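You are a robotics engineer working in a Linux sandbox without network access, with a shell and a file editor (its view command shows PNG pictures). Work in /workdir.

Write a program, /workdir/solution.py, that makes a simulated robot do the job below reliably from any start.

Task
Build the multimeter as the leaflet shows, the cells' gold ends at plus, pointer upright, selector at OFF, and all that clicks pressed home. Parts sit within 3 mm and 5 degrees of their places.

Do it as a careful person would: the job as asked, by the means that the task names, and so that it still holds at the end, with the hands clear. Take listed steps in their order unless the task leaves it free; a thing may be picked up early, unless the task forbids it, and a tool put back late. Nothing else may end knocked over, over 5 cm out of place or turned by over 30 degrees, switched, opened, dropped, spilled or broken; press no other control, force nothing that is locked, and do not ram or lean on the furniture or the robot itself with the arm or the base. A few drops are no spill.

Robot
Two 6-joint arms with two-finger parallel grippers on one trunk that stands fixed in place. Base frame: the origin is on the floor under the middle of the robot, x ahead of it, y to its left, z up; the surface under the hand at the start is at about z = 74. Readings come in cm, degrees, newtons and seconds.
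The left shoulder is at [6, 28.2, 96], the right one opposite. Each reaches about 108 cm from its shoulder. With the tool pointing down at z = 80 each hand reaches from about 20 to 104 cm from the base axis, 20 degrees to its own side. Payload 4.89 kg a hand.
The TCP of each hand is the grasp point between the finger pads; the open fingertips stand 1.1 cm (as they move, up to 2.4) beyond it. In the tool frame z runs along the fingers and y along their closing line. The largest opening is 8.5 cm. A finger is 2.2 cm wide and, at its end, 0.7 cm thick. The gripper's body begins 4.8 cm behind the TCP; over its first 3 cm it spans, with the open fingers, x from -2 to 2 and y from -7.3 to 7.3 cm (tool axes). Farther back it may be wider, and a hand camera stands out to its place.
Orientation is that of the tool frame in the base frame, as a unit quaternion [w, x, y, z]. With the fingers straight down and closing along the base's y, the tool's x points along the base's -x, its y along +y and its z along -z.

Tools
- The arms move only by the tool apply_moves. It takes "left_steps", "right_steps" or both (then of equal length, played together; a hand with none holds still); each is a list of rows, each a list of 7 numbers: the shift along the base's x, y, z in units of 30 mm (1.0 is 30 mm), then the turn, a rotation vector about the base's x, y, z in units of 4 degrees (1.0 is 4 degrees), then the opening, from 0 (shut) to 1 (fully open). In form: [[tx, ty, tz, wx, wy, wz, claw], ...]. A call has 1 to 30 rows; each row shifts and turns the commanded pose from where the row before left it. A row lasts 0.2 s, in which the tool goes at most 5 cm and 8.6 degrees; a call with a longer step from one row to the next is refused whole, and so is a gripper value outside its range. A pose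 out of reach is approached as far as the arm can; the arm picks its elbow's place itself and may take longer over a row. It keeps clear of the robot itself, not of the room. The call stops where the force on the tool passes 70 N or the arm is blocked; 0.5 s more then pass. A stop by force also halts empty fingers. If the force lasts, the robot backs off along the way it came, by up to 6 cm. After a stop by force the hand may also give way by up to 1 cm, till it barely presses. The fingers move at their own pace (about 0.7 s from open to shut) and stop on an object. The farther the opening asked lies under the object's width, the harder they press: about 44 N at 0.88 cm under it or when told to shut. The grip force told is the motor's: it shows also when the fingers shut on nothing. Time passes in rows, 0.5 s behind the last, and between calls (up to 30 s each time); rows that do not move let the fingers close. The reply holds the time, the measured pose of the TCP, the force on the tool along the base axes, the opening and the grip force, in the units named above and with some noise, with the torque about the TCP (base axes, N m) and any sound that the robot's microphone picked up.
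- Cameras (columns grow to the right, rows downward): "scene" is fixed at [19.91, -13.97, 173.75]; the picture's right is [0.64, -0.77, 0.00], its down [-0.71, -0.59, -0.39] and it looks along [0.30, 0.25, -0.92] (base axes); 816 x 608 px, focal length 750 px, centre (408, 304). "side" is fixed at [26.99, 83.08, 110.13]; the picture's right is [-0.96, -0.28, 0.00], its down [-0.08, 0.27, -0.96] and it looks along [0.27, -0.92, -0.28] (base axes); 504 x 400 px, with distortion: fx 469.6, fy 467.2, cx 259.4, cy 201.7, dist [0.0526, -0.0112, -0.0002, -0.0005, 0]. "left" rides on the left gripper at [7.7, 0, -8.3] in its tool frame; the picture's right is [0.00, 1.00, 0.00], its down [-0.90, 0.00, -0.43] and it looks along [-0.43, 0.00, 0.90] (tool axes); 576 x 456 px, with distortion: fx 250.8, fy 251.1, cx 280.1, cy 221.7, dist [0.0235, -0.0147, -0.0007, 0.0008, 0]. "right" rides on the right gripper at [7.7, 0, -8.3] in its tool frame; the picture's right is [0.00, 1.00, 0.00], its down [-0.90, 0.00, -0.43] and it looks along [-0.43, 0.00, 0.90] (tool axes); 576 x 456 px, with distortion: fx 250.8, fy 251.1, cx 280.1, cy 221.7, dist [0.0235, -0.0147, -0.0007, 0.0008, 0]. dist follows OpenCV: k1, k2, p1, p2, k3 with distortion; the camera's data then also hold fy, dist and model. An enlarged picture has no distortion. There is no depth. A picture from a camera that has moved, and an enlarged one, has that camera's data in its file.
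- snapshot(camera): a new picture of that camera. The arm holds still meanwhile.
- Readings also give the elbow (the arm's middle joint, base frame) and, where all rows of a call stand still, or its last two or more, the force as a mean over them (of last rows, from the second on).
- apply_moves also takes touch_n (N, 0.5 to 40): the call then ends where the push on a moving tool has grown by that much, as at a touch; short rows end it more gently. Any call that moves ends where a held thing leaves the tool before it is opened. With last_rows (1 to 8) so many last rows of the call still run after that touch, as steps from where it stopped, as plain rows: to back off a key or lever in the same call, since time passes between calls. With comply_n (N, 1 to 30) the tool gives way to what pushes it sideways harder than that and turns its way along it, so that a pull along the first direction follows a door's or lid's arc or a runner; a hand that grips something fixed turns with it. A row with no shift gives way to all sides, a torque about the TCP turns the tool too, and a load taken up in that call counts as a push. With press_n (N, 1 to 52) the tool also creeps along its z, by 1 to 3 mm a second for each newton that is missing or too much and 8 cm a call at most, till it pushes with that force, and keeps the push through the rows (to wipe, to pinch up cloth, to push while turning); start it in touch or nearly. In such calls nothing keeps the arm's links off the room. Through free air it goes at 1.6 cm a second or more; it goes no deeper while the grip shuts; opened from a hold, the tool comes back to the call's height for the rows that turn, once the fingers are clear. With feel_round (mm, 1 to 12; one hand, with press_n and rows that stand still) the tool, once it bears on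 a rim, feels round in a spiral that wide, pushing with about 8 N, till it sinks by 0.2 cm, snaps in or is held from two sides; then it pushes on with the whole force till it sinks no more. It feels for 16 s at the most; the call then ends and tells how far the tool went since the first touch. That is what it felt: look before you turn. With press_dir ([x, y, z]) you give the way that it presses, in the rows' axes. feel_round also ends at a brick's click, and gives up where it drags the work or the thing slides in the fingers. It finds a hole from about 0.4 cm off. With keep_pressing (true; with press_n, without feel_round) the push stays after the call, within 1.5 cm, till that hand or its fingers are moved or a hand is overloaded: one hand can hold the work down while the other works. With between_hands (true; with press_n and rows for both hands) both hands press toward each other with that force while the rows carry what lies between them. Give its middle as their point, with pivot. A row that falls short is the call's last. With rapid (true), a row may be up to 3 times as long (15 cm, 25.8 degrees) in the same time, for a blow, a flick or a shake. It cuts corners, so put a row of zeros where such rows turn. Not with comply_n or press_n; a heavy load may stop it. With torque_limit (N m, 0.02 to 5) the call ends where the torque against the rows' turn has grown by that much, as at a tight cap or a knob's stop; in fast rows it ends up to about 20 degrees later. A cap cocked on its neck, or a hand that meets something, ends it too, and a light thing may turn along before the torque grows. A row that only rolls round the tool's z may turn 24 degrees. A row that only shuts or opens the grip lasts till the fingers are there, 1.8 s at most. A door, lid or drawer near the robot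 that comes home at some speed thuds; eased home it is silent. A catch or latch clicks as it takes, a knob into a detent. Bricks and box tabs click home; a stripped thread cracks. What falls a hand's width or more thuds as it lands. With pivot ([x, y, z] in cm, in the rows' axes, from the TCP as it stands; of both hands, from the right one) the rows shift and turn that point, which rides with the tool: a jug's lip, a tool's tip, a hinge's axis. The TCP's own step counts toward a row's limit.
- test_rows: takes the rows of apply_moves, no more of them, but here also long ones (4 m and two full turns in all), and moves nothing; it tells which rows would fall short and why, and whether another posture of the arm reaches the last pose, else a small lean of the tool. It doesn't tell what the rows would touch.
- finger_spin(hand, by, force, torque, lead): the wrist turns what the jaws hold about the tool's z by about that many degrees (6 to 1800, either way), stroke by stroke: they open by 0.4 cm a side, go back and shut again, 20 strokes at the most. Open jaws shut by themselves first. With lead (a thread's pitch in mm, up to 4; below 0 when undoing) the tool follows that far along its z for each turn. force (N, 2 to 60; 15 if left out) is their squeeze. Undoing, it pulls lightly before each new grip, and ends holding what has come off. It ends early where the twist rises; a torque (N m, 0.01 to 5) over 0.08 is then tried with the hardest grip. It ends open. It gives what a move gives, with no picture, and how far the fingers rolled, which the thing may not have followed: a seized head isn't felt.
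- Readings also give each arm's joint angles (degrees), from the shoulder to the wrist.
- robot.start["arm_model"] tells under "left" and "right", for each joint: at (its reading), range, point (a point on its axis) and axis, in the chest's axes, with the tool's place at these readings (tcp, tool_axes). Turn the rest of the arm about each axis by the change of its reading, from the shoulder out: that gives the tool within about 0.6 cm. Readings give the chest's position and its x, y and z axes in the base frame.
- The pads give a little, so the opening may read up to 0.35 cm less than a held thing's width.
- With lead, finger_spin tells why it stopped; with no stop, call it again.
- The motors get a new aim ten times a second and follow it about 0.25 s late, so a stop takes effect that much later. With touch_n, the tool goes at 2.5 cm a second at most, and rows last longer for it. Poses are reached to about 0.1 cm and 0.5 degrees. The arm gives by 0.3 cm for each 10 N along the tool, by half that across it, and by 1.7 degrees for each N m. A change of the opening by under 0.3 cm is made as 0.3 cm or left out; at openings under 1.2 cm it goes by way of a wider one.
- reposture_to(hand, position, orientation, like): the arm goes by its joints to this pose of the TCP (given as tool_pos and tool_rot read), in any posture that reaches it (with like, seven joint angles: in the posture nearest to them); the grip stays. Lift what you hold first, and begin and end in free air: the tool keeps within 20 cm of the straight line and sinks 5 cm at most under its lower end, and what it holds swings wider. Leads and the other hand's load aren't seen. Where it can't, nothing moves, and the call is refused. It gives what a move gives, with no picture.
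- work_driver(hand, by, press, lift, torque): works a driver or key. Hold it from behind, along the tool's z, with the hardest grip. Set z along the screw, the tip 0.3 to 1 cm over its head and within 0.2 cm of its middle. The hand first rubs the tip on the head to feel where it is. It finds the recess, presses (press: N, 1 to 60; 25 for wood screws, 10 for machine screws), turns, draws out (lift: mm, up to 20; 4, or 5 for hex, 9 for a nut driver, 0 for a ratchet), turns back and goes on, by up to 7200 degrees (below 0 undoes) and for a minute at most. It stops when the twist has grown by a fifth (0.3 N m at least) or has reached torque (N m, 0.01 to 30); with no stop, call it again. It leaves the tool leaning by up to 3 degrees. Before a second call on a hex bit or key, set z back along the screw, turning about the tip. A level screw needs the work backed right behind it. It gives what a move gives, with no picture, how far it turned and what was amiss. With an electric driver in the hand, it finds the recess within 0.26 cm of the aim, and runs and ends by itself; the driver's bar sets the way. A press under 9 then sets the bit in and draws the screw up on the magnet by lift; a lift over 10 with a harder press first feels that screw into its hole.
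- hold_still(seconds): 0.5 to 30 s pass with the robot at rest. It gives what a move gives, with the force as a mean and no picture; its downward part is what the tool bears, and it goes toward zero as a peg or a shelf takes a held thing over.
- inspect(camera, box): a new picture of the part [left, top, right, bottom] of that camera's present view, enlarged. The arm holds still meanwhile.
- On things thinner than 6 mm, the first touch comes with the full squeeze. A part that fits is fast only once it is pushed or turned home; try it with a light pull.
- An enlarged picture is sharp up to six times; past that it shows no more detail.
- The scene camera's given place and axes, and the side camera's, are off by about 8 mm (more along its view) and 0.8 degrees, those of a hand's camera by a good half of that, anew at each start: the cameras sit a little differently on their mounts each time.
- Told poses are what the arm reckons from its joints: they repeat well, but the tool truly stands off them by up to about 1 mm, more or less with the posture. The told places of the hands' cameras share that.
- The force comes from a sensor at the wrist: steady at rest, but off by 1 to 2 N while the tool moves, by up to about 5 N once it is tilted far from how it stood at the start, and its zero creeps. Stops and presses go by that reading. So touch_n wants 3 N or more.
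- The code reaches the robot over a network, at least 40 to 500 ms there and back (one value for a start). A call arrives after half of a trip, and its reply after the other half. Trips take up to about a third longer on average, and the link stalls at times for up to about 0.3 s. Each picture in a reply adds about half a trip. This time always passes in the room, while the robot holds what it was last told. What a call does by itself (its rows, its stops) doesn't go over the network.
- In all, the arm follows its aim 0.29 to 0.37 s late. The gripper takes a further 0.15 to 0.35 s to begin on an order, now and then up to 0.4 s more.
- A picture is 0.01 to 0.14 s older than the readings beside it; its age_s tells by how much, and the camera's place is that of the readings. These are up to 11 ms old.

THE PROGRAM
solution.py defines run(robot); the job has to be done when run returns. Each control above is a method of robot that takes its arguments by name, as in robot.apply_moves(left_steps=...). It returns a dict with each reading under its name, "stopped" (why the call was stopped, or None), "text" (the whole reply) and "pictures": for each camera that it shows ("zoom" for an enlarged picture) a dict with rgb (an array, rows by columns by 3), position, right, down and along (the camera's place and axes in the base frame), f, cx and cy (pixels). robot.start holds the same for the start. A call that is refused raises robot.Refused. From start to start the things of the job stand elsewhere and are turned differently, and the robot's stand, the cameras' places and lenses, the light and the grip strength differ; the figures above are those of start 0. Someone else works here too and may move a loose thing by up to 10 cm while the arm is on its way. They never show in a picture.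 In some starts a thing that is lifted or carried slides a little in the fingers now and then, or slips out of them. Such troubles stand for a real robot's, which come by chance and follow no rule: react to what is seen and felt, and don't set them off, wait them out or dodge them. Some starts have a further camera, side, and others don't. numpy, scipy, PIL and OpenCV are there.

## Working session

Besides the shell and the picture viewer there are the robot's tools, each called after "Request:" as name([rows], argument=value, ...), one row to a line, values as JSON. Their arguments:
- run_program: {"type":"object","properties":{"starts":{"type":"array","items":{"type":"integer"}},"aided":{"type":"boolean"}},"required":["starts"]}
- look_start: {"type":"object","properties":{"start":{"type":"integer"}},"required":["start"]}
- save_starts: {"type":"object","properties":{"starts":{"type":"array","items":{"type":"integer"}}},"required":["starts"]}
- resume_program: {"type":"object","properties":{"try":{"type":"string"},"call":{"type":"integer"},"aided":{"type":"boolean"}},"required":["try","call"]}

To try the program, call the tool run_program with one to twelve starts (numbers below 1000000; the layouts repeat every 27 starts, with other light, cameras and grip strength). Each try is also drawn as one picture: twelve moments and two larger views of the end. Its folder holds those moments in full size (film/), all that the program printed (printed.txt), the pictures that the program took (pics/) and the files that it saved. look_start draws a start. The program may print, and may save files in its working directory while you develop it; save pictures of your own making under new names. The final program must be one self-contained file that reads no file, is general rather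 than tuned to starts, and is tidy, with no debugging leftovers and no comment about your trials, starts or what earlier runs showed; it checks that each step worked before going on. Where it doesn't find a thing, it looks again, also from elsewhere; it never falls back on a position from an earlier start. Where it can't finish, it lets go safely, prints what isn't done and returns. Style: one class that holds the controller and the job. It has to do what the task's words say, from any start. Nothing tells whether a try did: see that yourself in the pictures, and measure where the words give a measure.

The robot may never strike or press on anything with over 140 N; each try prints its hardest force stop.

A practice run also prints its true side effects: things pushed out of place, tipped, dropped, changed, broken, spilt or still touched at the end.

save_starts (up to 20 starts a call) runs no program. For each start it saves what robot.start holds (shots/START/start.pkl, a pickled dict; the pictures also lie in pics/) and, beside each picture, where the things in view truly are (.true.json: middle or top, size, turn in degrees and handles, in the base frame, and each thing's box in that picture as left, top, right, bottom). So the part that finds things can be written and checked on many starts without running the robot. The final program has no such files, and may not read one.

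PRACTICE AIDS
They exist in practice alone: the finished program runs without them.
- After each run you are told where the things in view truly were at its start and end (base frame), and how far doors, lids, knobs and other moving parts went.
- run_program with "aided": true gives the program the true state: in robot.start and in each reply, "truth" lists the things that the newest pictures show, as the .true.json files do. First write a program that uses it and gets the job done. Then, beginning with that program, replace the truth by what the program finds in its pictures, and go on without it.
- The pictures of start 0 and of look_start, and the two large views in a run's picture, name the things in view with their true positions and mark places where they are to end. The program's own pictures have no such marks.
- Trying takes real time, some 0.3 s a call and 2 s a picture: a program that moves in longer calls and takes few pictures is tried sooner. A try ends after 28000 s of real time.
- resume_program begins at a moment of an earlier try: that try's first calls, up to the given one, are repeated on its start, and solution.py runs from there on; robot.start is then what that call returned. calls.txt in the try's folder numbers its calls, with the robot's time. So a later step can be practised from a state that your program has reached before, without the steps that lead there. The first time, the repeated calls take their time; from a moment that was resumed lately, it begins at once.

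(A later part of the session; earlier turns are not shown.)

```bash
cd /workdir; cut -c1-200 runs/019_start4/log.txt | grep -v "^#[0-9]*      *[lr{]\|^#[0-9]*     {" | head -230
```

```text
#30 ready; bench [49.   -0.93 74.92] missing []
#30 ===== first_cell t 72.4 cpu 48
#34   close first_cell moved [0.02 0.04 0.02] tilt 90 merit 0.85 match 0.98  
#34   truth first_cell err [-0.03 -0.01  0.06] tilt 90 vs 23 in case [-18.74 -18.76   0.64]
#34   plan S1.9 left lean 10/10 gap 0.20/0.13 w1.45 tip [-0.01  0.    1.65]
#36   fit pick [[-0.03 -0.01  0.05] [ 0. -0. -0.] m0.98 n152]
#36   fit pick [[-0.03 -0.    0.05] [ 0.  -0.  -0.1] m0.98 n423]
#45   fit sight [[-0.01 -0.02  0.04] [-0.  -0.   0.1] m0.81 n431] [[ 0.01 -0.08 -0.05] [-0.   0.4  0. ] m0.88 n191] off seat [-0.03 -0.09  1.87] [-0.   0.3  0.2]
#48   fit sight [[-0.03  0.01  0.04] [-0. -0.  0.] m0.81 n411] [[-0.02  0.   -0.01] [-0.  -0.  -0.2] m0.95 n191] off seat [-0.01  0.06  1.53] [-0.   0.2  0. ]
#52   push first_cell held 10 0.60 -> 0.41 
#56   fit sight [[ 0.05 -0.02  0.03] [-0.  -0.   0.2] m0.84 n383] [[-0.04  0.02  0.05] [-0.   3.1  0.3] m0.96 n246] off seat [-0.03  0.02  0.47] [-0.   3.1  0.1]
#61   push first_cell tips 14 0.48 -> 0.04 CLICK
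#65   fit sight [[-0.01  0.02  0.03] [-0. -0.  0.] m0.84 n433] [[-0.01  0.   -0.38] [ 0.  -2.9 -0.1] m0.97 n221] off seat [-0.03  0.    0.09] [-0.   0.2 -0. ]
#65   truth first_cell err [-0.05  0.02  0.06] tilt 90 vs 19 in case [-2.69 -6.8   1.45]
#65 ===== second_cell t 184.3 cpu 71
#70   close second_cell moved [ 0.   -0.01  0.03] tilt 84 merit 0.91 match 0.98 LEANS 
#70   truth second_cell err [ 0.01 -0.05  0.1 ] tilt 84 vs 6 in case [-16.54 -17.54   0.85]
#70   plan S0.9 left lean 15/10 gap 0.27/0.18 w1.45 tip [ 0.06 -0.   -0.06]
#72   fit pick [[-0.04  0.   -0.02] [-0.   0.  -0.1] m0.98 n140]
#72   fit pick [[-0.03  0.   -0.01] [-0.1  0.  -0.1] m0.99 n415]
#81   fit sight [[0.08 0.06 0.03] [-0.  0.  0.] m0.84 n628] [[ 0.07  0.02 -0.09] [ 0.  -0.1 -0.8] m0.96 n185] off seat [-0.02 -0.1   1.88] [-0.  -0.2 -0.8]
#84   fit sight [[ 0.02 -0.01  0.03] [-0. -0.  0.] m0.81 n587] [[ 0.02 -0.02  0.03] [ 0.  -0.3  0. ] m0.95 n184] off seat [-0.08 -0.01  1.56] [ 0.  -0.4 -0.2]
#87   fit sight [[-0.02  0.01  0.03] [-0.   0.  -0.1] m0.80 n614] [[-0.04 -0.01 -0.02] [-0.   0.1 -0.1] m0.96 n183] off seat [-0.02  0.05  1.66] [ 0.   0.4 -0.3]
#91   push second_cell held 10 0.60 -> 0.36 
#95   fit sight [[ 0.04 -0.04  0.03] [-0.  -0.   0.2] m0.82 n637] [[ 0.04 -0.01  0.13] [0.  4.8 0.2] m0.97 n243] off seat [-0.01  0.02  0.49] [-0.   4.8 -0.3]
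#100   push second_cell tips 14 0.52 -> 0.04 CLICK
#104   fit sight [[0.03 0.01 0.03] [-0.  0. -0.] m0.78 n721] [[ 0.02 -0.01 -0.37] [-0.  -4.5  0. ] m0.98 n244] off seat [-0.02  0.    0.12] [ 0.   0.4 -0.2]
#104   truth second_cell err [-0.09 -0.07  0.1 ] tilt 90 vs 14 in case [ 2.63 -6.76  1.44]
#104 ===== movement t 259.2 cpu 79
#109   close movement moved [0.02 0.02 0.01] tilt 90 merit 0.72 match 0.79  
#109   plan R0.9 right lean 10/56 gap 1.05/0.21 w3.60 tip [-0.    0.21  0.84]
#112   fit pick [[ 0.04 -0.13 -0.04] [0.4 0.2 0. ] m0.96 n180]
#112   fit pick [[-0.03 -0.06  0.07] [ 0.2  0.2 -0.2] m0.87 n506]
#125   close movement moved [-0.27  0.4  -0.27] tilt 0 merit 0.79 match 0.90  
#125   plan S0.1 right lean 0/0 gap 1.01/0.54 w3.60 tip [-0.    0.    1.01]
#127   fit pick [[-0.1  -0.11 -0.12] [-0.1  0.3 -0.5] m0.95 n183]
#127   fit pick [[-0.01 -0.07  0.02] [-0.1 -0.1 -0.2] m0.83 n466]
#136   fit sight [[-0.1   0.03 -0.04] [-0. -0. -0.] m0.83 n346] [[-0.02 -0.18  0.1 ] [-1.5 -0.1 -0.1] m0.85 n319] off seat [ 0.12 -0.17  1.31] [-1.7 -0.6 -0.1]
#139   fit sight [[ 0.01 -0.   -0.02] [-0. -0. -0.] m0.84 n332] [[ 0.02 -0.    0.03] [ 0.4 -0.  -0. ] m0.89 n305] off seat [ 0.04 -0.04  0.84] [0.5 0.3 0.2]
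#142   fit sight [[-0.01  0.   -0.04] [-0. -0.  0.] m0.89 n320] [[-0.03  0.18 -0.21] [-0.4  0.1 -0.1] m0.87 n314] off seat [0.   0.16 0.63] [-0.3  0.  -0.4]
#145   fit sight [[-0.01  0.01 -0.03] [-0.  -0.  -0.1] m0.82 n350] [[ 0.   -0.13  0.19] [ 0.9  0.1 -0. ] m0.81 n318] off seat [-0.02 -0.13  1.11] [0.6 0.2 0.1]
#148   fit sight [[ 0.03 -0.03 -0.04] [-0.  -0.   0.1] m0.87 n317] [[ 0.03  0.08 -0.21] [-0.9  0.   0. ] m0.91 n295] off seat [0.01 0.14 0.6 ] [-0.6 -0.2  0.1]
#154   fit sight [[ 0.    0.02 -0.05] [-0. -0. -0.] m0.87 n392] [[ 0.   -0.11  0.18] [0.  0.2 0.1] m0.96 n356] off seat [-0.04 -0.13  0.28] [ 0.1 -0.1 -0.2]
#159   push movement tips 14 0.14 -> 0.11 
#160   push movement tips 26 0.11 -> 0.01 CLICK
#164   fit sight [[-0.03  0.02 -0.04] [-0. -0.  0.] m0.89 n363] [[-0.01  0.05 -0.11] [0.  0.2 0.2] m0.95 n289] off seat [-0.02 -0.11  0.16] [ 0.1  0.  -0. ]
#164 ===== battery t 390.6 cpu 91
#169   close battery moved [ 0.05  0.01 -0.  ] tilt 0 merit 0.96 match 0.97  
#169   truth battery err [-0.   -0.08  0.02] tilt 0 vs 0 in case [-13.23  -3.89   1.32]
#169   plan S0.1 left lean 0/0 gap 1.05/0.45 w4.80 tip [ 0.   -0.    1.05]
#171   fit pick [[-0.06 -0.02  0.04] [0.2 0.1 0.1] m0.97 n114]
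#171   fit pick [[-0.06 -0.03  0.04] [-0.5  0.  -0.1] m0.99 n263]
#180   fit sight [[0.02 0.05 0.04] [-0.1 -0.   0. ] m0.77 n984] [[ 0.03  0.02 -0.04] [ 0.  -0.3 -0. ] m0.87 n203] off seat [-0.06 -0.06  1.12] [-0.1 -0.2 -0.2]
#183   fit sight [[-0.02  0.02  0.04] [-0. -0. -0.] m0.77 n962] [[-0.02 -0.02 -0.  ] [-0.1 -0.1 -0.1] m0.88 n203] off seat [0.01 0.   0.91] [ 0.2  0.1 -0.3]
#187   push battery held 10 0.48 -> 0.01 
#191   fit sight [[ 0.02 -0.    0.07] [-0.  -0.   0.1] m0.73 n1013] [[0.02 0.08 0.03] [2.4 0.2 0.3] m0.96 n148] off seat [0.03 0.05 0.01] [2.5 0.2 0.4]
#196   push battery tips 14 -0.03 -> -0.06 
#197   push battery tips 26 -0.06 -> -0.06 
#198   push battery tips 38 -0.06 -> -0.07 
#199   push battery tips 50 -0.07 -> -0.09 
#203   fit sight [[ 0.04 -0.04  0.02] [ 0.  -0.  -0.1] m0.74 n763] [[ 0.21 -0.08  0.08] [-2.3 -2.7 -0. ] m0.94 n136] off seat [0.2  0.01 0.15] [ 0.2 -2.5  0.5]
#203   truth battery err [-0.09 -0.14  0.19] tilt 3 vs 0 in case [ 0.01 -4.41  1.66]
#203 ===== board t 468.4 cpu 96
#208   close board moved [ 0.04 -0.   -0.03] tilt 0 merit 0.80 match 0.98  
#208   truth board err [-0.01 -0.09  0.08] tilt 0 vs 0 in case [-25.69  -4.53   2.86]
#208   plan S1.0 left lean 20/20 gap 0.36/0.21 w4.20 tip [ 3.29 -0.    0.13]
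#210   fit pick [[ 0.   -0.03  0.02] [-0.1  0.   0. ] m0.98 n673]
#210   fit pick [[ 0.   -0.03  0.03] [-0.1 -0.2  0. ] m0.98 n2067]
#219   fit sight [[0.06 0.05 0.05] [-0.  -0.   0.2] m0.73 n1649] [[-0.03 -0.1   0.01] [-0.3  0.6  0.9] m0.95 n1058] off seat [-0.07 -0.16  1.35] [-0.4  0.7  0.9]
#222   fit sight [[-0.01 -0.02  0.05] [-0.  0.  0.] m0.74 n1600] [[-0.02  0.01  0.  ] [0.1 0.  0.1] m0.95 n1038] off seat [-0.04  0.06  1.06] [-0.   0.4 -0.2]
#225   fit sight [[0.   0.01 0.05] [-0.  0. -0.] m0.72 n1628] [[-0.    0.01  0.02] [-0.2  0.1 -0. ] m0.94 n1029] off seat [ 0.04 -0.02  1.05] [ 0.3  0.  -0.2]
#231   fit sight [[-0.    0.    0.04] [-0. -0. -0.] m0.77 n2021] [[-0.01  0.   -0.03] [-0.2 -0.1 -0.1] m0.97 n1308] off seat [-0.02 -0.02  0.14] [-0.1  0.2 -0.2]
#236   push board tips 14 0.08 -> 0.03 
#237   push board tips 26 0.03 -> 0.02 
#238   push board tips 38 0.02 -> -0.09 CLICK
#242   fit sight [[0.08 0.03 0.07] [-0.  0.  0.] m0.70 n1899] [[ 0.1   0.06 -0.09] [0.1 0.  0.1] m0.94 n1370] off seat [-0.01  0.    0.02] [-0.1  0.2 -0.1]
#242   truth board err [-0.01 -0.08  0.06] tilt 0 vs 0 in case [-0.08  0.02  2.81]
#242 ===== trimmer t 552.8 cpu 107
#247   close trimmer moved [-0.01 -0.03 -0.  ] tilt 90 merit 0.85 match 0.93  
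#247   truth trimmer err [-0.03 -0.02  0.02] tilt 90 vs 90 in case [ 27.9  -21.56  -0.3 ]
#247   plan R3.4 right lean 20/20 gap 0.24/0.63 w1.40 tip [ 0.35 -0.    2.12]
#249   fit pick [[ 0.05 -0.06  0.01] [ 0.  -0.1 -0. ] m0.93 n109]
#249   fit pick [[ 0.04 -0.06  0.01] [-0.1 -0.   0.1] m0.95 n294]
#262   close trimmer moved [-0.02 -0.   -0.05] tilt 90 merit 0.81 match 0.82  
#262   truth trimmer err [-0.05  0.01  0.02] tilt 90 vs 90 in case [27.52 -9.46  0.6 ]
#262   plan R0.8 right lean 10/56 gap 0.28/0.21 w1.40 tip [ 0.16 -0.    1.03]
#264   fit pick [[ 0.    0.03 -0.02] [0.1 0.  0.1] m0.90 n110]
#264   fit pick [[ 0.  0. -0.] [-0.1 -0.   0. ] m0.87 n273]
#276   close trimmer moved [-0.37  0.55 -0.2 ] tilt 0 merit 0.86 match 0.97  
#276   truth trimmer err [-0.09  0.04  0.01] tilt 0 vs 0 in case [27.02 -9.75  1.4 ]
#276   plan S0.0 right lean 0/0 gap 0.80/0.41 w1.40 tip [-0.    0.    0.81]
#278   fit pick [[-0.05 -0.02 -0.  ] [0.  0.  0.6] m0.97 n110]
#278   fit pick [[-0.05 -0.01 -0.03] [-0.1 -0.1  0.3] m0.97 n272]
#287   fit sight [[-0.09  0.01 -0.02] [-0.  -0.  -0.2] m0.88 n1288] [[-0.01  0.05  0.03] [ 0.9 -0.7  0.1] m0.94 n120] off seat [0.05 0.08 1.15] [ 1.  -0.4  0.3]
#290   fit sight [[ 0.    0.01 -0.02] [-0.  0.  0.] m0.88 n1239] [[-0.02 -0.01 -0.01] [-0.   0.1 -0.1] m0.96 n121] off seat [0.02 0.04 0.73] [-0.   0.  -0.2]
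#294   push trimmer held 10 0.14 -> 0.02 CLICK
#298   fit sight [[ 0.   -0.01 -0.02] [-0.  0.  0.] m0.89 n1585] [[ 0.03 -0.04  0.  ] [ 0.1 -0.3  0.3] m0.96 n177] off seat [ 0.   -0.    0.02] [ 0.2 -0.1  0.5]
#303   push trimmer tips 14 -0.00 -> -0.04 CLICK
#307   fit sight [[-0.07 -0.06 -0.05] [-0. -0.  0.] m0.91 n1730] [[-0.08 -0.05 -0.03] [0.1 0.6 0.4] m0.94 n178] off seat [-0.02  0.01  0.02] [0.3 0.5 0.9]
#307   truth trimmer err [-0.16  0.08 -0.01] tilt 1 vs 0 in case [2.77 0.15 3.02]
#307 ===== buzzer t 710.9 cpu 134
#312   close buzzer moved [0.08 0.01 0.  ] tilt 0 merit 0.93 match 0.97  
#312   truth buzzer err [-0.04 -0.03  0.02] tilt 0 vs 0 in case [24.24 -4.12  0.71]
#312   plan S0.1 right lean 0/0 gap 0.66/0.31 w1.40 tip [ 0.   -0.    0.66]
#314   fit pick [[-0.02 -0.02  0.01] [-0.2 -0.   0. ] m0.93 n85]
#314   fit pick [[-0.01 -0.01 -0.01] [-0.2 -0.2 -0. ] m0.96 n232]
#323   fit sight [[ 0.09  0.07 -0.02] [0.  0.  0.1] m0.89 n1311] [[-0.    0.01 -0.06] [-0.9  0.9 -0. ] m0.97 n92] off seat [-0.06 -0.01  0.91] [-0.9  0.8  0. ]
#330   fit sight [[-0.02  0.02 -0.03] [ 0.  0. -0.] m0.90 n1587] [[-0.01 -0.04  0.06] [-0.9  0.5  0. ] m0.97 n130] off seat [-0.03 -0.01  0.13] [-0.6  0.6  0. ]
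#336   push buzzer tips 14 0.01 -> -0.02 CLICK
#340   fit sight [[ 0.06 -0.06 -0.04] [ 0.   0.  -0.1] m0.90 n1840] [[ 0.03 -0.04 -0.12] [ 0.5  1.4 -0. ] m0.94 n123] off seat [-0.06  0.    0.03] [-0.1  2.   0. ]
#340   truth buzzer err [-0.08 -0.03  0.01] tilt 2 vs 0 in case [-3.16 -0.92  2.22]
#340 ===== fuse t 780.4 cpu 140
#345   close fuse moved [ 0.09 -0.03  0.  ] tilt 90 merit 0.75 match 0.74  
#345   truth fuse err [ 0.02 -0.09  0.01] tilt 90 vs 0 in case [ -4.01 -18.11   0.32]
#345   plan S1.1 left lean 2/15 gap 0.22/0.07 w3.16 tip [ 0.78 -0.14  0.  ]
#347   fit pick [[-0.08  0.04 -0.01] [ 0.  -0.   1.5] m0.74 n109]
#347   fit pick [[-0.04  0.    0.03] [-0.   0.   0.3] m0.78 n344]
#356   fit sight [[-0.07  0.08  0.08] [-0.1 -0.   0. ] m0.94 n1322] [[ 0.03 -0.01  0.03] [-0.   0.1  0.6] m0.79 n193] off seat [ 0.12 -0.12  0.91] [-0.   0.2  0.6]
#359   fit sight [[-0.01  0.01  0.1 ] [-0. -0. -0.] m0.94 n1280] [[-0.01  0.02  0.05] [-0.   0.2  0.1] m0.83 n194] off seat [-0.01  0.04  0.71] [0.  0.3 0.2]
#363   push fuse held 10 0.38 -> 0.24 
#367   fit sight [[0.01 0.02 0.06] [-0.1 -0.  -0. ] m0.95 n1415] [[-0.03  0.01 -0.02] [-0.   0.4 -0.2] m0.84 n203] off seat [-0.06  0.02  0.26] [ 0.   0.7 -0.2]
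#372   push fuse tips 14 0.23 -> 0.12 
#373   push fuse tips 26 0.12 -> -0.10 CLICK
#377   fit sight [[ 0.1  -0.02  0.06] [-0.1 -0.  -0.1] m0.93 n1439] [[ 0.11 -0.03 -0.22] [0.  0.4 0.5] m0.82 n171] off seat [-0.04  0.    0.04] [0.  1.1 0.4]
#377   truth fuse err [ 0.03 -0.08  0.12] tilt 91 vs 1 in case [-3.57  1.18  2.12]
#377 ===== rotor t 865.2 cpu 157
#382   close rotor moved [ 0.09 -0.   -0.  ] tilt 0 merit 0.75 match 0.90  
#382   truth rotor err [-0.04 -0.02  0.02] tilt 0 vs 0 in case [25.67  7.39  0.51]
#382   plan S0.0 right lean 0/0 gap 0.30/0.33 w2.46 tip [ 0.   -0.    0.31]
#384   fit pick [[-0.01 -0.    0.01] [ 0.1 -0.1  0. ] m0.94 n100]
#384   fit pick [[-0.  0. -0.] [ 0.1 -0.  -0. ] m0.96 n281]
#393   fit sight [[-0.16 -0.07 -0.02] [0. 0. 0.] m0.92 n1667] [[-0.09 -0.04 -0.01] [-0.1 -0.6  0. ] m0.82 n150] off seat [0.07 0.02 3.71] [-0.4 -0.7 -0. ]
#399   fit sight [[-0.01  0.   -0.03] [0. 0. 0.] m0.90 n1940] [[ 0.   -0.01 -0.01] [ 0.2 -0.1 -0. ] m0.91 n162] off seat [ 0.01 -0.04  0.  ] [0.1 0.  0. ]
#404   push rotor tips 14 -0.01 -> -0.02 
#405   push rotor tips 26 -0.02 -> -0.03 
#406   push rotor tips 38 -0.03 -> -0.02 
#407   push rotor tips 50 -0.02 -> -0.03 
#411   fit sight [[-0.08  0.05 -0.04] [ 0.  -0.1 -0.1] m0.91 n1931] [[-0.09  0.07 -0.  ] [-0.1 -0.1 -0. ] m0.88 n157] off seat [-0.   -0.02  0.  ] [-0.1  0.  -0. ]
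#411   truth rotor err [-0.11  0.07 -0.01] tilt 0 vs 0 in case [-0.23  0.09  2.11]
#411 ===== scale t 941.1 cpu 163
#416   close scale moved [ 0.01  0.01 -0.08] tilt 0 merit 0.88 match 0.83  
#416   truth scale err [-0.   -0.07  0.04] tilt 0 vs 0 in case [-25.52   2.75   1.44]
#416   plan S0.1 left lean 0/0 gap 0.60/0.30 w4.40 tip [-0.   -0.   -0.24]
#418   fit pick [[0.03 0.01 0.1 ] [0.  0.2 0. ] m0.98 n252]
#418   fit pick [[0.02 0.01 0.1 ] [0.  0.1 0. ] m0.99 n754]
#427   fit sight [[0.17 0.07 0.08] [-0. -0.  0.] m0.83 n2191] [[-0.01  0.02 -0.04] [0.3 0.3 0.2] m0.97 n436] off seat [-0.2  -0.08  1.3 ] [-0.2  0.4  0.3]
#430   fit sight [[0.01 0.01 0.07] [-0. -0.  0.] m0.81 n2179] [[ 0.02 -0.01  0.03] [ 0.2 -0.1  0. ] m0.98 n430] off seat [-0.06  0.04  1.29] [ 0.3  0.1 -0.2]
#433   fit sight [[ 0.02 -0.01  0.08] [-0. -0. -0.] m0.82 n2134] [[ 0.01 -0.01 -0.02] [ 0.1  0.1 -0. ] m0.98 n421] off seat [ 0.02 -0.02  1.17] [0.3 0.1 0.3]
#439   fit sight [[-0.02  0.01  0.09] [-0.  0. -0.] m0.83 n2256] [[-0.01 -0.03 -0.04] [ 4.  -0.1 -0. ] m0.99 n426] off seat [ 0.04 -0.   -0.04] [ 4.1  0.2 -0.2]
#444   push scale tips 14 -0.08 -> -0.09 
#445   push scale tips 26 -0.09 -> -0.10 
#446   push scale tips 38 -0.10 -> -0.11 
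#447   push scale tips 50 -0.11 -> -0.12 
#451   fit sight [[ 0.06 -0.16  0.03] [-0. -0. -0.] m0.37 n2166] [[ 0.01 -0.63 -0.05] [-0.  -0.5  0.1] m0.41 n401] off seat [-0.   -0.47 -0.03] [ 4.  -0.3  0. ]
#451   truth scale err [ 0.47 -0.14  0.05] tilt 4 vs 4 in case [-0.15  4.66  2.25]
#451 ===== pointer t 1022.9 cpu 173
#456   close pointer moved [ 0.03 -0.04 -0.05] tilt 0 merit 0.96 match 0.96  
#456   plan S0.3 left lean 0/0 gap 0.31/0.32 w1.30 tip [ 0.05 -0.09  0.31]
#458   fit pick [[ 0.02  0.03 -0.  ] [ 0.1 -0.1  0. ] m0.97 n99]
#458   fit pick [[-0.01  0.02  0.04] [ 0.1 -0.2 -0.1] m0.98 n255]
#467   fit sight [[-0.09  0.01  0.  ] [ 0.  -0.   0.1] m0.41 n907] [[ 0.09 -0.15  0.06] [-0.3 -0.2  0.1] m0.96 n90] off seat [ 0.2  -0.18  1.34] [-0.4 -0.3  0. ]
#470   fit sight [[-0. -0.  0.] [ 0.  0. -0.] m0.41 n860] [[-0.03 -0.02  0.01] [-0.2 -0.2  0.1] m0.97 n93] off seat [ 0.06 -0.01  0.93] [-0.2 -0.2  0.2]
#475   push pointer held 10 0.03 -> -0.02 
#479   fit sight [[0.02 0.07 0.03] [-0.   0.  -0.1] m0.42 n937] [[-0.08  0.09 -0.01] [3.4 0.8 0.3] m0.95 n168] off seat [-0.13  0.02 -0.06] [3.6 0.9 0.4]
#484   push pointer tips 14 -0.10 -> -0.15 
#485   push pointer tips 26 -0.15 -> -0.20 
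#486   push pointer tips 38 -0.20 -> -0.21 
#487   push pointer tips 50 -0.21 -> -0.22 
#491   fit sight [[ 0.36  0.15 -0.02] [-0.  -0.  -0.2] m0.50 n1014] [[ 0.01  0.06 -0.08] [ 0.2  0.3 -0.4] m0.83 n111] off seat [-0.48 -0.08 -0.08] [3.8 1.2 0.1]
#491 ===== panel t 1108.9 cpu 179
#496   close panel moved [ 0.1  -0.02  0.01] tilt 0 merit 0.91 match 0.94  
#496   truth panel err [-0.02 -0.05  0.03] tilt 0 vs 0 in case [14.44 -1.3   1.6 ]
#496   plan S0.2 right lean 0/0 gap 1.94/0.21 w5.20 tip [-1.8   0.    2.68]
#498   fit pick [[-0.07 -0.06 -0.  ] [-0.  -0.4  0. ] m0.94 n238]
#498   fit pick [[-0.03 -0.08  0.02] [-0.3 -0.   0.1] m0.91 n798]
#507   fit sight [[-0.32 -0.49 -0.02] [ 0. -0. -0.] m0.37 n1953] [[-0.07 -0.04 -0.05] [ 0.4 -0.5  0. ] m0.95 n500] off seat [0.29 0.47 4.68] [ 0.4 -0.7  0.1]
#510   fit sight [[ 0.01 -0.67 -0.  ] [ 0. -0.  0.] m0.73 n1941] [[ 0.03 -0.03  0.  ] [ 0.1 -0.   0.2] m0.95 n500] off seat [-0.    0.69  4.38] [0.1 0.5 0.2]
#513   fit sight [[-0.    0.04  0.03] [ 0.  0. -0.] m0.75 n1896] [[ 0.03  0.05 -0.  ] [ 0.1  0.2 -0. ] m0.92 n495] off seat [ 0.08 -0.01  4.37] [ 0.2 -0.   0.2]
#516   fit sight [[ 0.01 -0.02  0.02] [0. 0. 0.] m0.75 n1892] [[-0.03 -0.    0.01] [ 0.3 -0.1 -0. ] m0.95 n494] off seat [-0.09  0.02  4.44] [ 0.3 -0.2  0.2]
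#519   fit sight [[-0.    0.    0.03] [ 0.  0. -0.] m0.73 n1891] [[ 0.02 -0.01  0.  ] [-0.2 -0.1 -0. ] m0.93 n499] off seat [0.03 0.   4.34] [-0.5 -0.1 -0.3]
#526   fit sight [[-0.03 -0.04  0.01] [0. 0. 0.] m0.66 n1807] [[-0.02 -0.02 -0.02] [ 0.1  0.1 -0.1] m0.87 n367] off seat [-0.    0.04  0.1 ] [ 0.2 -0.1  0. ]
#531   push panel tips 14 0.07 -> 0.04 
#532   push panel tips 26 0.04 -> 0.03 
#533   push panel tips 38 0.03 -> -0.07 CLICK
#534   TROUBLE panel stopped in row 3 (right hand): the held thing left the tool; the commanded pose is now the measured one ['press_home', 'press_home', 'follow']
#535 ===== panel t 1197.2 cpu 190
#540   close panel moved [ 0.07 -0.07 -0.09] tilt 0 merit 0.64 match 0.93 LEANS 
#540   truth panel err [-0.1   0.02  0.04] tilt 0 vs 0 in case [0.08 0.2  1.97]
#545   push panel tips 14 -0.06 -> -0.07 CLICK
#549   fit sight [[0.11 0.05 0.  ] [ 0. -0.  0.] m0.65 n1101] [[ 0.01 -0.05  0.03] [-0.1  0.6 -0.1] m0.90 n260] off seat [-0.04 -0.    0.05] [ 0.1  0.6 -0. ]
#549   truth panel err [-0.15 -0.11  0.07] tilt 1 vs 0 in case [-0.13  0.15  1.98]
#549 ===== window t 1226.2 cpu 192
#553   close window moved [0.05 0.02 0.03] tilt 0 merit 0.94 match 0.99  
#553   plan S0.2 right lean 0/0 gap 3.45/0.25 w5.20 tip [-0.    0.    3.44]
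#555   fit pick [[-0.06 -0.1   0.  ] [-0.2 -0.4 -0. ] m0.97 n175]
#555   fit pick [[-0.03 -0.09  0.01] [-0.3  0.1  0. ] m0.94 n540]
#564   fit sight [[-0.15 -0.    0.01] [-0. -0.  0.] m0.73 n1139] [[-0.05 -0.05 -0.05] [ 0.1 -0.3 -0.4] m0.95 n443] off seat [ 0.12 -0.08  3.95] [-0.1 -0.3 -0.6]
#567   fit sight [[-0.   -0.03  0.01] [-0.  -0.1  0.1] m0.75 n1104] [[ 0.02 -0.04  0.02] [ 0.2 -0.1  0.1] m0.97 n446] off seat [0.04 0.05 3.64] [ 0.5 -0.  -0.2]
#570   fit sight [[ 0.02  0.03 -0.  ] [-0.  -0.  -0.1] m0.75 n1112] [[-0.02  0.04 -0.01] [-0.   0.  -0.1] m0.98 n444] off seat [-0.05 -0.08  3.53] [-0.2  0.  -0.1]
#573   fit sight [[-0.03 -0.01  0.03] [-0. -0. -0.] m0.77 n1106] [[ 0.02 -0.02  0.02] [-0.1  0.2 -0. ] m0.96 n443] off seat [-0.04  0.05  3.62] [-0.3  0.1 -0.1]
#576   fit sight [[ 0.01 -0.01 -0.01] [-0.  -0.   0.1] m0.75 n1107] [[-0.01 -0.02 -0.03] [ 0.2 -0.3  0. ] m0.97 n439] off seat [0.04 0.04 3.61] [ 0.5 -0.1  0.4]
#581   push window held 10 0.62 -> 0.59 
#584   fit sight [[ 0.01 -0.1  -0.  ] [-0.  -0.1  0.1] m0.75 n1099] [[0.06 0.06 0.  ] [ 0.3 -0.4  0. ] m0.96 n449] off seat [0.05 0.05 3.43] [-0.6 -0.2 -0.1]
#587   fit sight [[-0.03  0.01  0.01] [-0.  -0.  -0.1] m0.75 n1109] [[-0.05 -0.03  0.01] [-0.2  0.2  0.1] m0.94 n443] off seat [-0.03  0.04  3.61] [-0.  -0.2 -0.1]
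#591   push window held 10 1.44 -> 0.60 
#594   fit sight [[0.06 0.02 0.02] [-0. -0.  0.] m0.74 n1104] [[0.14 0.2  0.27] [ 3.1 -2.   0.1] m0.94 n448] off seat [0.21 0.56 3.74] [ 2.5 -1.6 -0.6]
#597   fit sight [[0.01 0.01 0.  ] [-0. -0. -0.] m0.72 n1128] [[0.01 0.01 0.02] [-0.2  0.1 -0. ] m0.97 n456] off seat [0.03 0.03 3.62] [ 0.1  0.2 -0.2]
#602   push window held 10 1.02 -> 0.10 
#606   fit sight [[-0.   -0.03  0.02] [-0.  -0.   0.1] m0.76 n872] [[ 0.05 -0.    0.02] [ 0.1 -0.3 -0. ] m0.98 n341] off seat [0.07 0.06 0.11] [ 0.2 -0.3  0.1]
#611   push window tips 14 0.11 -> 0.05 
#612   push window tips 26 0.05 -> -0.00 
#613   push window tips 38 -0.00 -> -0.09 CLICK
#614   TROUBLE window stopped in row 3 (right hand): the held thing left the tool; the commanded pose is now the measured one ['press_home', 'press_home', 'follow']
#615 ===== window t 1359.8 cpu 211
#620   close window moved [ 0.11  0.   -0.09] tilt 0 merit 0.59 match 0.99 LEANS 
#625   push window tips 14 -0.03 -> -0.07 CLICK
#629   fit sight [[0.11 0.04 0.01] [0.  0.  0.1] m0.76 n543] [[ 0.07 -0.03 -0.01] [ 0.4  0.1 -0.1] m0.96 n231] off seat [0.02 0.08 0.02] [ 0.1 -0.  -0.2]
#629 ===== cover t 1388.3 cpu 212
#634   close cover moved [ 0.01  0.03 -0.  ] tilt 0 merit 0.93 match 0.97  
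#634   truth cover err [-0.07 -0.08  0.07] tilt 0 vs 0 in case [-16.29  10.62   2.07]
#634   plan S0.2 left lean 0/0 gap 3.27/0.66 w1.20 tip [0.   0.   3.26]
#636   fit pick [[0.04 0.01 0.02] [-0.   0.1 -0. ] m0.90 n183]
#636   fit pick [[-0.    0.    0.05] [-0.3 -0.1 -0. ] m0.93 n626]
#645   fit sight [[0.   0.1  0.05] [-0.  -0.  -0.2] m0.68 n972] [[ 0.01 -0.    0.  ] [-0.2  0.1  0.1] m0.97 n371] off seat [-0.01 -0.09  3.83] [0.4 0.2 0.2]
#648   fit sight [[-0.   -0.01  0.02] [-0. -0.  0.] m0.71 n942] [[ 0.02 -0.   -0.04] [ 0.3  0.  -0.1] m0.93 n371] off seat [0.03 0.02 3.61] [ 0.1 -0.1  0.1]
#655   fit sight [[-0.    0.01  0.05] [-0.   0.   0.1] m0.75 n787] [[-0.01  0.05  0.01] [ 0.8 -0.1  0.1] m0.90 n291] off seat [ 0.03 -0.01  0.06] [ 0.5 -0.3 -0.2]
#660   push cover tips 14 0.09 -> 0.06 
#661   push cover tips 26 0.06 -> -0.05 CLICK
#665   fit sight [[0.03 0.01 0.05] [-0.  0.  0.] m0.77 n716] [[ 0.02  0.01 -0.1 ] [-0.   0.   0.2] m0.95 n348] off seat [ 0.02 -0.01 -0.04] [ 0.5 -0.2 -0.1]
#665   truth cover err [ 0.02 -0.13 -0.02] tilt 0 vs 0 in case [-0.11 -5.6   2.52]
```

```bash
cd /workdir; sed -n '/===== red_jack/,$p' runs/019_start4/log.txt | cut -c1-190 | head -70; echo; sed -n '/#433/,/#451/p' runs/019_start4/log.txt | cut -c1-170 | grep -v "fit sight"; python3 - <<'E'
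import cv2,numpy as np
d='runs/019_start4/'
cv2.imwrite('v/a.png',np.vstack([cv2.imread(d+f) for f in ('0439_scale_sight.jpg','0451_scale_sight.jpg','0491_pointer_sight.jpg')]))
E
```

```text
#665 ===== red_jack t 1464.7 cpu 221
#670   close red_jack moved [ 0.13  0.02 -0.  ] tilt 90 merit 0.93 match 0.98  
#670   truth red_jack err [-0.02 -0.03  0.01] tilt 90 vs 90 in case [ 29.34 -13.88   0.62]
#670   plan S2.9 left lean 20/70 gap 0.13/0.19 w1.40 tip [ 0.17 -0.    1.61]
#674   fit pick [[0.13 0.04 0.08] [-0.   0.  -0.5] m0.95 n90]
#674   fit pick [[0.05 0.01 0.13] [ 0.1 -0.2 -0.3] m0.97 n250]
#676     {'touch_n': 5} l [34.11, -29.42, 77.82] F[-0.9, -0.4, 0.3] w2.65/0.0 
#677      l [34.07, -29.46, 77.83] F[-0.7, -0.7, 0.2] w1.35/15.6 
#680     {'touch_n': 5} l [48.62, -7.81, 81.6] F[3.1, -0.8, 0.8] w1.35/19.6 
#683   fit sight [[-0.1  -0.03  0.01] [-0.  0.  0.] m0.71 n401] [[-0.08  0.04  0.01] [-0.6  0.  -0. ] m0.95 n110] off seat [0.05 0.1  1.34] [-0.3 -0.2  0. ]
#686   fit sight [[0.03 0.01 0.01] [-0.  0.  0.] m0.75 n408] [[ 0.01 -0.01 -0.  ] [-0.5 -0.1 -0. ] m0.96 n111] off seat [ 0.01 -0.07  0.99] [-0.7 -0.4  0. ]
#688     {'touch_n': 5} l [48.53, -7.79, 80.41] F[2.7, -1.0, 1.0] w1.35/19.5 
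#689      l [48.52, -7.79, 80.43] F[2.9, -0.9, 0.9] w1.75/0.0 
#692   fit sight [[0.   0.   0.01] [-0.  0.  0.] m0.77 n373] [[ 0.03 -0.04 -0.02] [-0.5 -0.8  0. ] m0.91 n128] off seat [ 0.01 -0.01  0.16] [-0.5 -0.5  0. ]
#693      l [48.5, -7.76, 82.43] F[2.8, -0.7, 0.3] w0.0/41.5 
#695     {'touch_n': 5} l [49.61, -5.91, 82.24] F[-0.2, -0.3, 0.6] w0.0/41.4 ['stopped in row 9 (left hand): TOUCH']
#696     {'touch_n': 5} l [49.68, -5.94, 82.25] F[0.3, -0.7, 0.8] w0.0/42.2 ['stopped in row 6 (left hand): TOUCH']
#697     {'press_n': 14} l [49.69, -5.95, 82.21] F[-0.7, -0.1, 13.2] w0.0/41.9 
#697   push red_jack tips 14 0.15 -> 0.11 
#698     {'press_n': 26} l [49.66, -5.97, 82.08] F[-3.0, 1.9, 24.7] w0.0/41.6 ['heard: snap']
#698   push red_jack tips 26 0.11 -> -0.02 CLICK
#700      l [49.58, -5.87, 82.48] F[-0.1, -0.6, -0.5] w4.95/0.1 
#702   fit sight [[0.12 0.06 0.07] [-0.  -0.  -0.2] m0.77 n501] [[ 0.06  0.06 -0.15] [ 0.5  2.9 -0. ] m0.93 n109] off seat [-0.06  0.01 -0.05] [0.  2.4 0. ]
#702   truth red_jack err [-0.02 -0.11 -0.02] tilt 2 vs 0 in case [4.47 1.33 3.81]
#702 ===== black_jack t 1547.2 cpu 229
#707   close black_jack moved [ 0.18 -0.01  0.  ] tilt 90 merit 0.84 match 0.86  
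#707   truth black_jack err [-0.03 -0.02  0.02] tilt 90 vs 90 in case [29.92 12.83  0.61]
#707   plan S2.5 right lean 50/40 gap 0.21/0.16 w1.40 tip [ 0.35 -0.    1.24]
#708      r [61.43, -31.62, 87.47] F[-3.7, -1.3, 1.4] w2.55/0.0 ['the right forearm leant on something, up to 69 N', 'hardest press of base, trunk or arm so far: 61 N', 'stops so far: 1', 's
#708   TROUBLE black_jack stopped in row 20 (right hand): the arm was blocked (forearm on something outside); the commanded pose is now the measured one ['pick', 'travel', 'follow']
#708 ===== black_jack t 1572.0 cpu 231
#709      r [68.97, -43.32, 87.28] F[-0.1, -0.5, 1.0] w8.53/0.1 ['hardest press of base, trunk or arm so far: 61 N', 'stops so far: 1']
#711      r [68.91, -31.28, 87.37] F[-0.6, -0.4, 1.2] w8.53/0.0 ['hardest press of base, trunk or arm so far: 61 N', 'stops so far: 1']
#712   close black_jack moved [ 0.01  0.01 -0.  ] tilt 90 merit 0.88 match 0.96  
#712   truth black_jack err [-0.02 -0.01  0.02] tilt 90 vs 90 in case [29.92 12.83  0.61]
#712   plan S2.5 right lean 50/40 gap 0.21/0.16 w1.40 tip [ 0.35 -0.    1.24]
#713      r [61.23, -32.77, 87.4] F[-3.0, -2.1, 2.3] w2.6/0.1 ['the right forearm leant on something, up to 63 N', 'hardest press of base, trunk or arm so far: 62 N', 'stops so far: 2', 'sto
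#713   TROUBLE black_jack stopped in row 19 (right hand): the arm was blocked; the commanded pose is now the measured one ['pick', 'travel', 'follow']
#713 ===== black_jack t 1587.8 cpu 233
#714      r [61.85, -32.16, 87.43] F[-3.7, -1.6, 1.5] w8.47/0.0 ['the right forearm leant on something, up to 45 N', 'hardest press of base, trunk or arm so far: 62 N', 'stops so far: 3', 's
#714   TROUBLE black_jack stopped in row 5 (right hand): the arm was blocked; the commanded pose is now the measured one ['locate', 'look_closely', 'look_closely']
#714 ===== black_jack t 1591.0 cpu 233
#715      r [69.07, -43.23, 87.35] F[-1.5, 0.1, 0.7] w8.47/0.1 ['hardest press of base, trunk or arm so far: 62 N', 'stops so far: 3']
#717      r [69.01, -31.34, 87.33] F[-0.6, -0.3, 0.9] w8.47/0.1 ['hardest press of base, trunk or arm so far: 62 N', 'stops so far: 3']
#718   close black_jack moved [-0.01  0.01 -0.  ] tilt 90 merit 0.85 match 0.90  
#718   truth black_jack err [-0.03 -0.    0.02] tilt 90 vs 90 in case [29.92 12.83  0.61]
#718   plan S2.5 right lean 50/40 gap 0.21/0.16 w1.40 tip [ 0.35 -0.    1.24]
#719      r [61.25, -31.56, 87.42] F[-2.6, -0.8, 2.2] w2.65/0.1 ['the right forearm leant on something, up to 60 N', 'hardest press of base, trunk or arm so far: 62 N', 'stops so far: 4', 's
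#719   TROUBLE black_jack stopped in row 20 (right hand): the arm was blocked (forearm on something outside); the commanded pose is now the measured one ['pick', 'travel', 'follow']
#719 ===== black_jack t 1607.1 cpu 235
#720      r [68.91, -43.24, 87.35] F[-0.7, -0.2, 0.6] w8.53/0.0 ['hardest press of base, trunk or arm so far: 62 N', 'stops so far: 4']
#722      r [68.98, -31.34, 87.35] F[-0.3, -0.4, 1.0] w8.53/0.2 ['hardest press of base, trunk or arm so far: 62 N', 'stops so far: 4']
#723   close black_jack moved [-0.01 -0.02  0.  ] tilt 90 merit 0.85 match 0.89  
#723   truth black_jack err [-0.05 -0.03  0.02] tilt 90 vs 90 in case [29.92 12.83  0.61]
#723   plan S2.5 right lean 50/40 gap 0.21/0.16 w1.40 tip [ 0.35 -0.    1.24]
#724      r [61.49, -31.71, 87.37] F[-2.5, -1.5, 1.4] w2.65/0.1 ['the right forearm leant on something, up to 41 N', 'hardest press of base, trunk or arm so far: 62 N', 'stops so far: 5', 's
#724   TROUBLE black_jack stopped in row 19 (right hand): the arm was blocked (forearm on something outside); the commanded pose is now the measured one ['pick', 'travel', 'follow']
#724 ===== black_jack t 1623.7 cpu 237
#725      r [69.05, -43.28, 87.39] F[-0.1, 0.4, 1.1] w8.53/0.1 ['hardest press of base, trunk or arm so far: 62 N', 'stops so far: 5']
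#727      r [68.92, -31.26, 87.26] F[0.0, -0.8, 1.1] w8.53/0.0 ['hardest press of base, trunk or arm so far: 62 N', 'stops so far: 5']
#728   close black_jack moved [ 0.01  0.03 -0.01] tilt 90 merit 0.82 match 0.87  
#728   truth black_jack err [-0.04 -0.    0.01] tilt 90 vs 90 in case [29.92 12.83  0.61]
#728   plan S2.5 right lean 50/40 gap 0.21/0.16 w1.40 tip [ 0.35 -0.    1.24]
#729      r [61.4, -31.56, 87.48] F[-2.8, -1.6, 1.6] w2.6/0.1 ['the right forearm leant on something, up to 57 N', 'hardest press of base, trunk or arm so far: 62 N', 'stops so far: 6', 'sto
#729   TROUBLE black_jack stopped in row 20 (right hand): the arm was blocked (forearm on something outside); the commanded pose is now the measured one ['pick', 'travel', 'follow']
#729 ===== black_jack t 1640.6 cpu 239
#730      r [68.93, -43.33, 87.29] F[-0.4, 0.2, 0.9] w8.53/0.0 ['hardest press of base, trunk or arm so far: 62 N', 'stops so far: 6']
#732      r [68.94, -31.27, 87.32] F[-0.9, -0.7, 0.8] w8.53/0.1 ['hardest press of base, trunk or arm so far: 62 N', 'stops so far: 6']
#733   close black_jack moved [-0.01  0.    0.  ] tilt 90 merit 0.87 match 0.95  
#733   truth black_jack err [-0.04  0.    0.01] tilt 90 vs 90 in case [29.92 12.83  0.61]

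#435     {'touch_n': 5} l [54.94, -1.23, 79.15] F[0.0, 0.0, 1.6] w4.4/20.2 
#436      l [54.92, -1.23, 79.05] F[0.1, -0.2, 0.2] w4.75/0.1 
#440      l [54.91, -1.24, 81.31] F[0.2, 0.0, -0.6] w0.0/37.4 
#442     {'touch_n': 5} l [55.67, -1.14, 79.76] F[0.2, -0.3, 0.1] w0.0/42.0 ['stopped in row 11 (left hand): TOUCH']
#443     {'touch_n': 5} l [55.6, -1.19, 79.75] F[0.3, -0.4, 0.9] w0.0/41.7 ['stopped in row 5 (left hand): TOUCH']
#444     {'press_n': 14} l [55.61, -1.2, 79.74] F[-2.9, 2.1, 13.5] w0.0/42.5 
#444   push scale tips 14 -0.08 -> -0.09 
#445     {'press_n': 26} l [55.64, -1.2, 79.73] F[-3.6, 1.2, 24.0] w0.0/41.2 
#445   push scale tips 26 -0.09 -> -0.10 
#446     {'press_n': 38} l [55.66, -1.22, 79.72] F[-7.2, 3.8, 39.5] w0.0/41.5 
#446   push scale tips 38 -0.10 -> -0.11 
#447     {'press_n': 50} l [55.69, -1.24, 79.71] F[-9.0, 5.3, 48.6] w0.0/41.2 
#447   push scale tips 50 -0.11 -> -0.12 
#449      l [55.76, -1.23, 79.66] F[0.7, -0.6, -1.1] w5.0/0.1 
```

View /workdir/v/a.png

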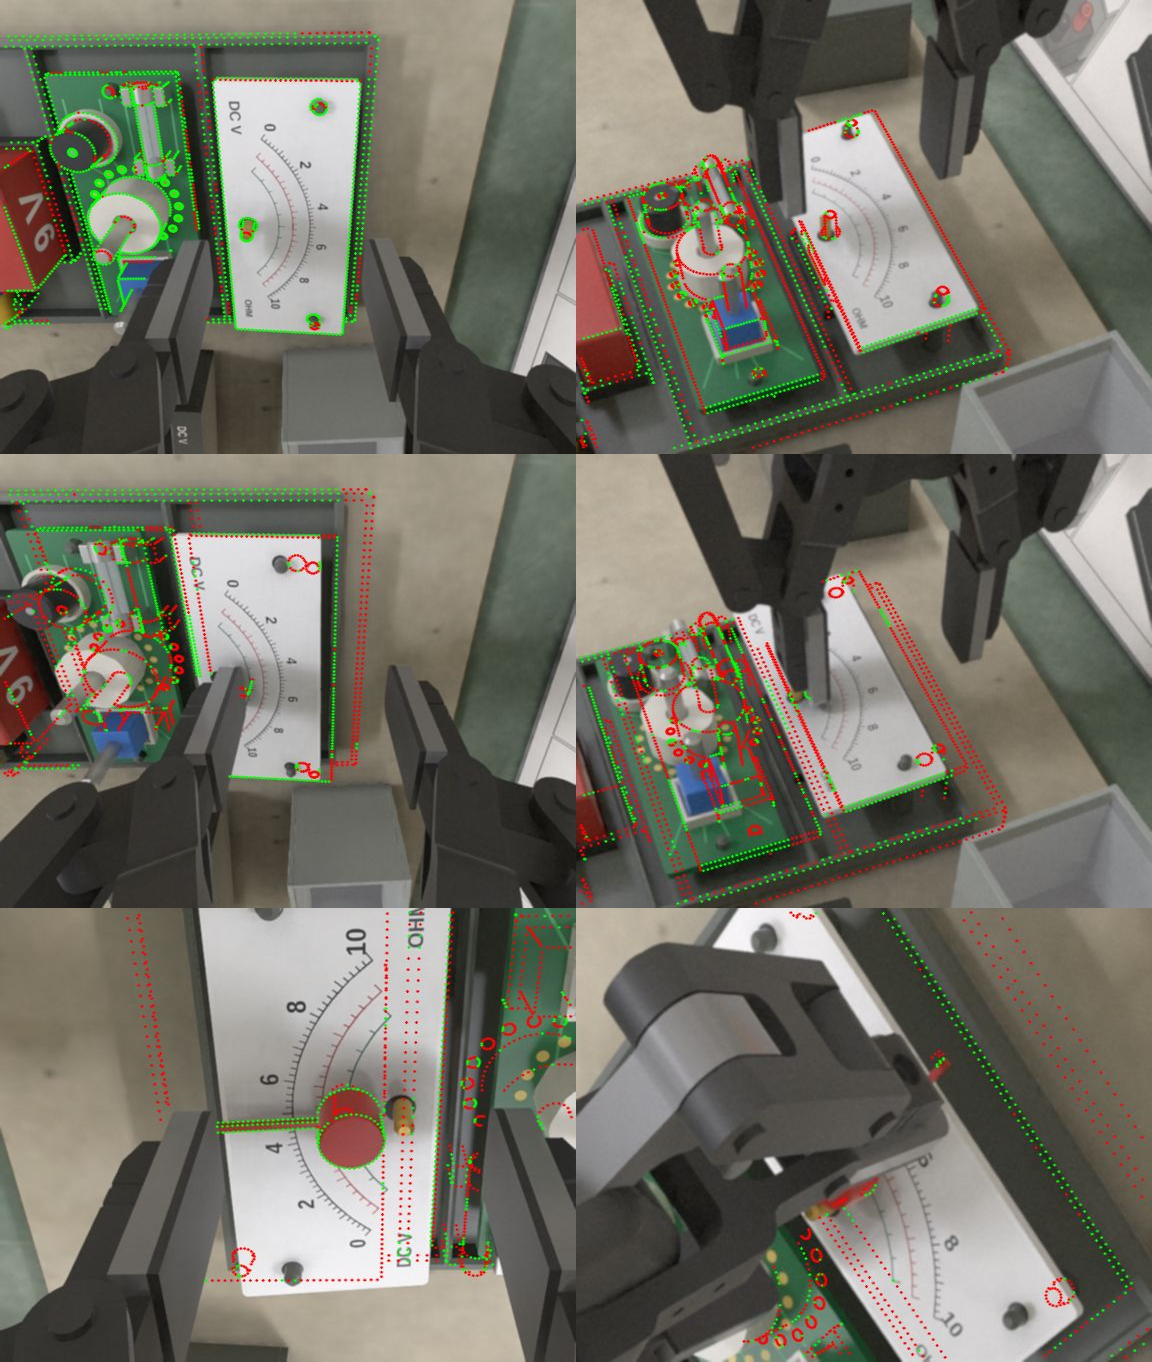

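```bash
cd /workdir; ls runs/019_start4/film; for s in 18 15; do echo == $s; grep -n -B6 -m2 TROUBLE runs/019_start$s/log.txt | cut -c1-190; done; echo == 10; grep "TROUBLE\|STOCK\|NOT THERE\|=====\|after press" runs/019_start10/log.txt | cut -c1-170
```

```text
00_0s.png
01_58s.png
02_155s.png
03_198s.png
04_275s.png
05_398s.png
06_549s.png
07_766s.png
08_1053s.png
09_1234s.png
10_1444s.png
11_1663s.png
== 18
13-#36      r [25.8, 25.9, 88.88] F[0.0, -0.1, 0.1] w2.6/0.0 ['right hand out of reach, approached as far as the arm can: row 29 (row 29: the arm would meet the other arm; short by 4.1 cm an
14-#37   fit pick [[ 0.01 -0.07  0.04] [ 0. -0. -0.] m0.98 n148]
15-#37   fit pick [[ 0.01 -0.07  0.04] [ 0.  -0.1 -0. ] m0.99 n424]
16-#38      r [25.81, 25.9, 88.9] F[-0.1, -0.2, 0.1] w2.6/0.0 ['right hand out of reach, approached as far as the arm can: row 1 (row 1: the arm would meet the other arm; short by 4.2 cm and
17-#39     {'touch_n': 5} r [25.8, 25.9, 88.78] F[0.1, -0.4, -0.2] w2.6/0.0 ['right hand out of reach, approached as far as the arm can: row 1 (row 1: the arm would meet the other arm; short
18-#40      r [25.79, 25.9, 88.78] F[0.0, -0.1, -0.2] w1.0/0.0 
19:#40   TROUBLE first_cell the fingers did not close on the part ['pick']
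--
24-#47      r [25.75, 25.9, 88.94] F[0.8, -0.6, 0.0] w2.6/0.2 ['right hand out of reach, approached as far as the arm can: row 29 (row 29: the arm would meet the other arm; short by 4.2 cm a
25-#48   fit pick [[-0.01 -0.05  0.05] [-0.   0.  -0.1] m0.97 n148]
26-#48   fit pick [[-0.   -0.04  0.05] [ 0. -0. -0.] m0.99 n424]
27-#49      r [25.76, 25.9, 88.96] F[0.6, -0.3, -0.5] w2.6/0.0 ['right hand out of reach, approached as far as the arm can: row 1 (row 1: the arm would meet the other arm; short by 4.2 cm an
28-#50     {'touch_n': 5} r [25.76, 25.9, 88.96] F[1.0, -0.4, 0.3] w2.6/0.1 ['right hand out of reach, approached as far as the arm can: row 1 (row 1: the arm would meet the other arm; short
29-#51      r [25.76, 25.9, 88.95] F[0.8, -0.8, -0.1] w1.0/0.0 
30:#51   TROUBLE first_cell the fingers did not close on the part ['pick']
== 15
126-#199     {'press_n': 26} r [48.0, -5.01, 80.24] F[-5.5, -3.2, 24.9] w0.0/33.8 
127-#199   push battery tips 26 -0.26 -> -0.27 
128-#200     {'press_n': 38} r [48.02, -4.99, 80.23] F[-8.3, -4.9, 37.8] w0.0/33.5 
129-#200   push battery tips 38 -0.27 -> -0.28 
130-#201     {'press_n': 50} r [48.06, -4.99, 80.22] F[-9.6, -4.4, 49.4] w0.0/33.9 
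131-#201   push battery tips 50 -0.28 -> -0.29 
132:#202   TROUBLE battery the part does not go home ['press_home', 'press_home']
133-#204      r [48.1, -4.96, 80.28] F[0.0, 0.4, 1.0] w0.39/0.0 
134-#205 ===== battery t 433.0 cpu 72
135-#210   close battery moved [0.09 0.23 0.06] tilt 0 merit 0.95 match 0.92  
136-#210   truth battery err [-0.01 -0.06  0.24] tilt 0 vs 0 in case [-0.24 -4.41  1.46]
137-#211      l [46.72, 36.98, 102.19] F[-0.4, -0.4, -0.6] w0.0/31.5 
138:#211   TROUBLE battery no free way for the left hand ['press_home', 'press_home', 'travel']
== 10
#30 ===== first_cell t 70.8 cpu 47
#66 ===== second_cell t 173.5 cpu 58
#103 ===== movement t 247.0 cpu 64
#157 ===== battery t 369.3 cpu 74
#195 ===== board t 447.8 cpu 79
#230 ===== trimmer t 525.5 cpu 87
#280 ===== buzzer t 625.4 cpu 95
#315 ===== fuse t 696.6 cpu 101
#351 ===== rotor t 767.6 cpu 109
#415 ===== scale t 904.1 cpu 120
#452 ===== pointer t 979.1 cpu 129
#492 ===== panel t 1056.0 cpu 136
#509   TROUBLE panel the case is not where it was ['insert', 'align', 'sight']
#517 ===== panel t 1120.7 cpu 139
#530   STOCK [] moved {}
#564 ===== window t 1216.1 cpu 158
#621   TROUBLE window the part does not go in ['insert']
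#629 ===== window t 1377.3 cpu 175
#682   TROUBLE window the part does not go in ['insert']
#689 ===== window t 1535.0 cpu 189
#781   TROUBLE window stopped in row 4 (left hand): the held thing left the tool; the commanded pose is now the measured one ['press_home', 'press_home', 'follow']
#782 ===== window t 1751.0 cpu 214
#834   TROUBLE window stopped in row 4 (left hand): the held thing left the tool; the commanded pose is now the measured one ['press_home', 'press_home', 'follow']
#835 ===== window t 1861.7 cpu 225
#849   TROUBLE window stopped in row 5 (left hand): the held thing left the tool; the commanded pose is now the measured one ['press_home', 'press_home', 'follow']
#850 ===== window t 1899.7 cpu 226
#863   TROUBLE window the part does not go home ['press_home', 'press_home']
#864 ===== window t 1929.6 cpu 226
#877   TROUBLE window stopped in row 4 (left hand): the held thing left the tool; the commanded pose is now the measured one ['press_home', 'press_home', 'follow']
```

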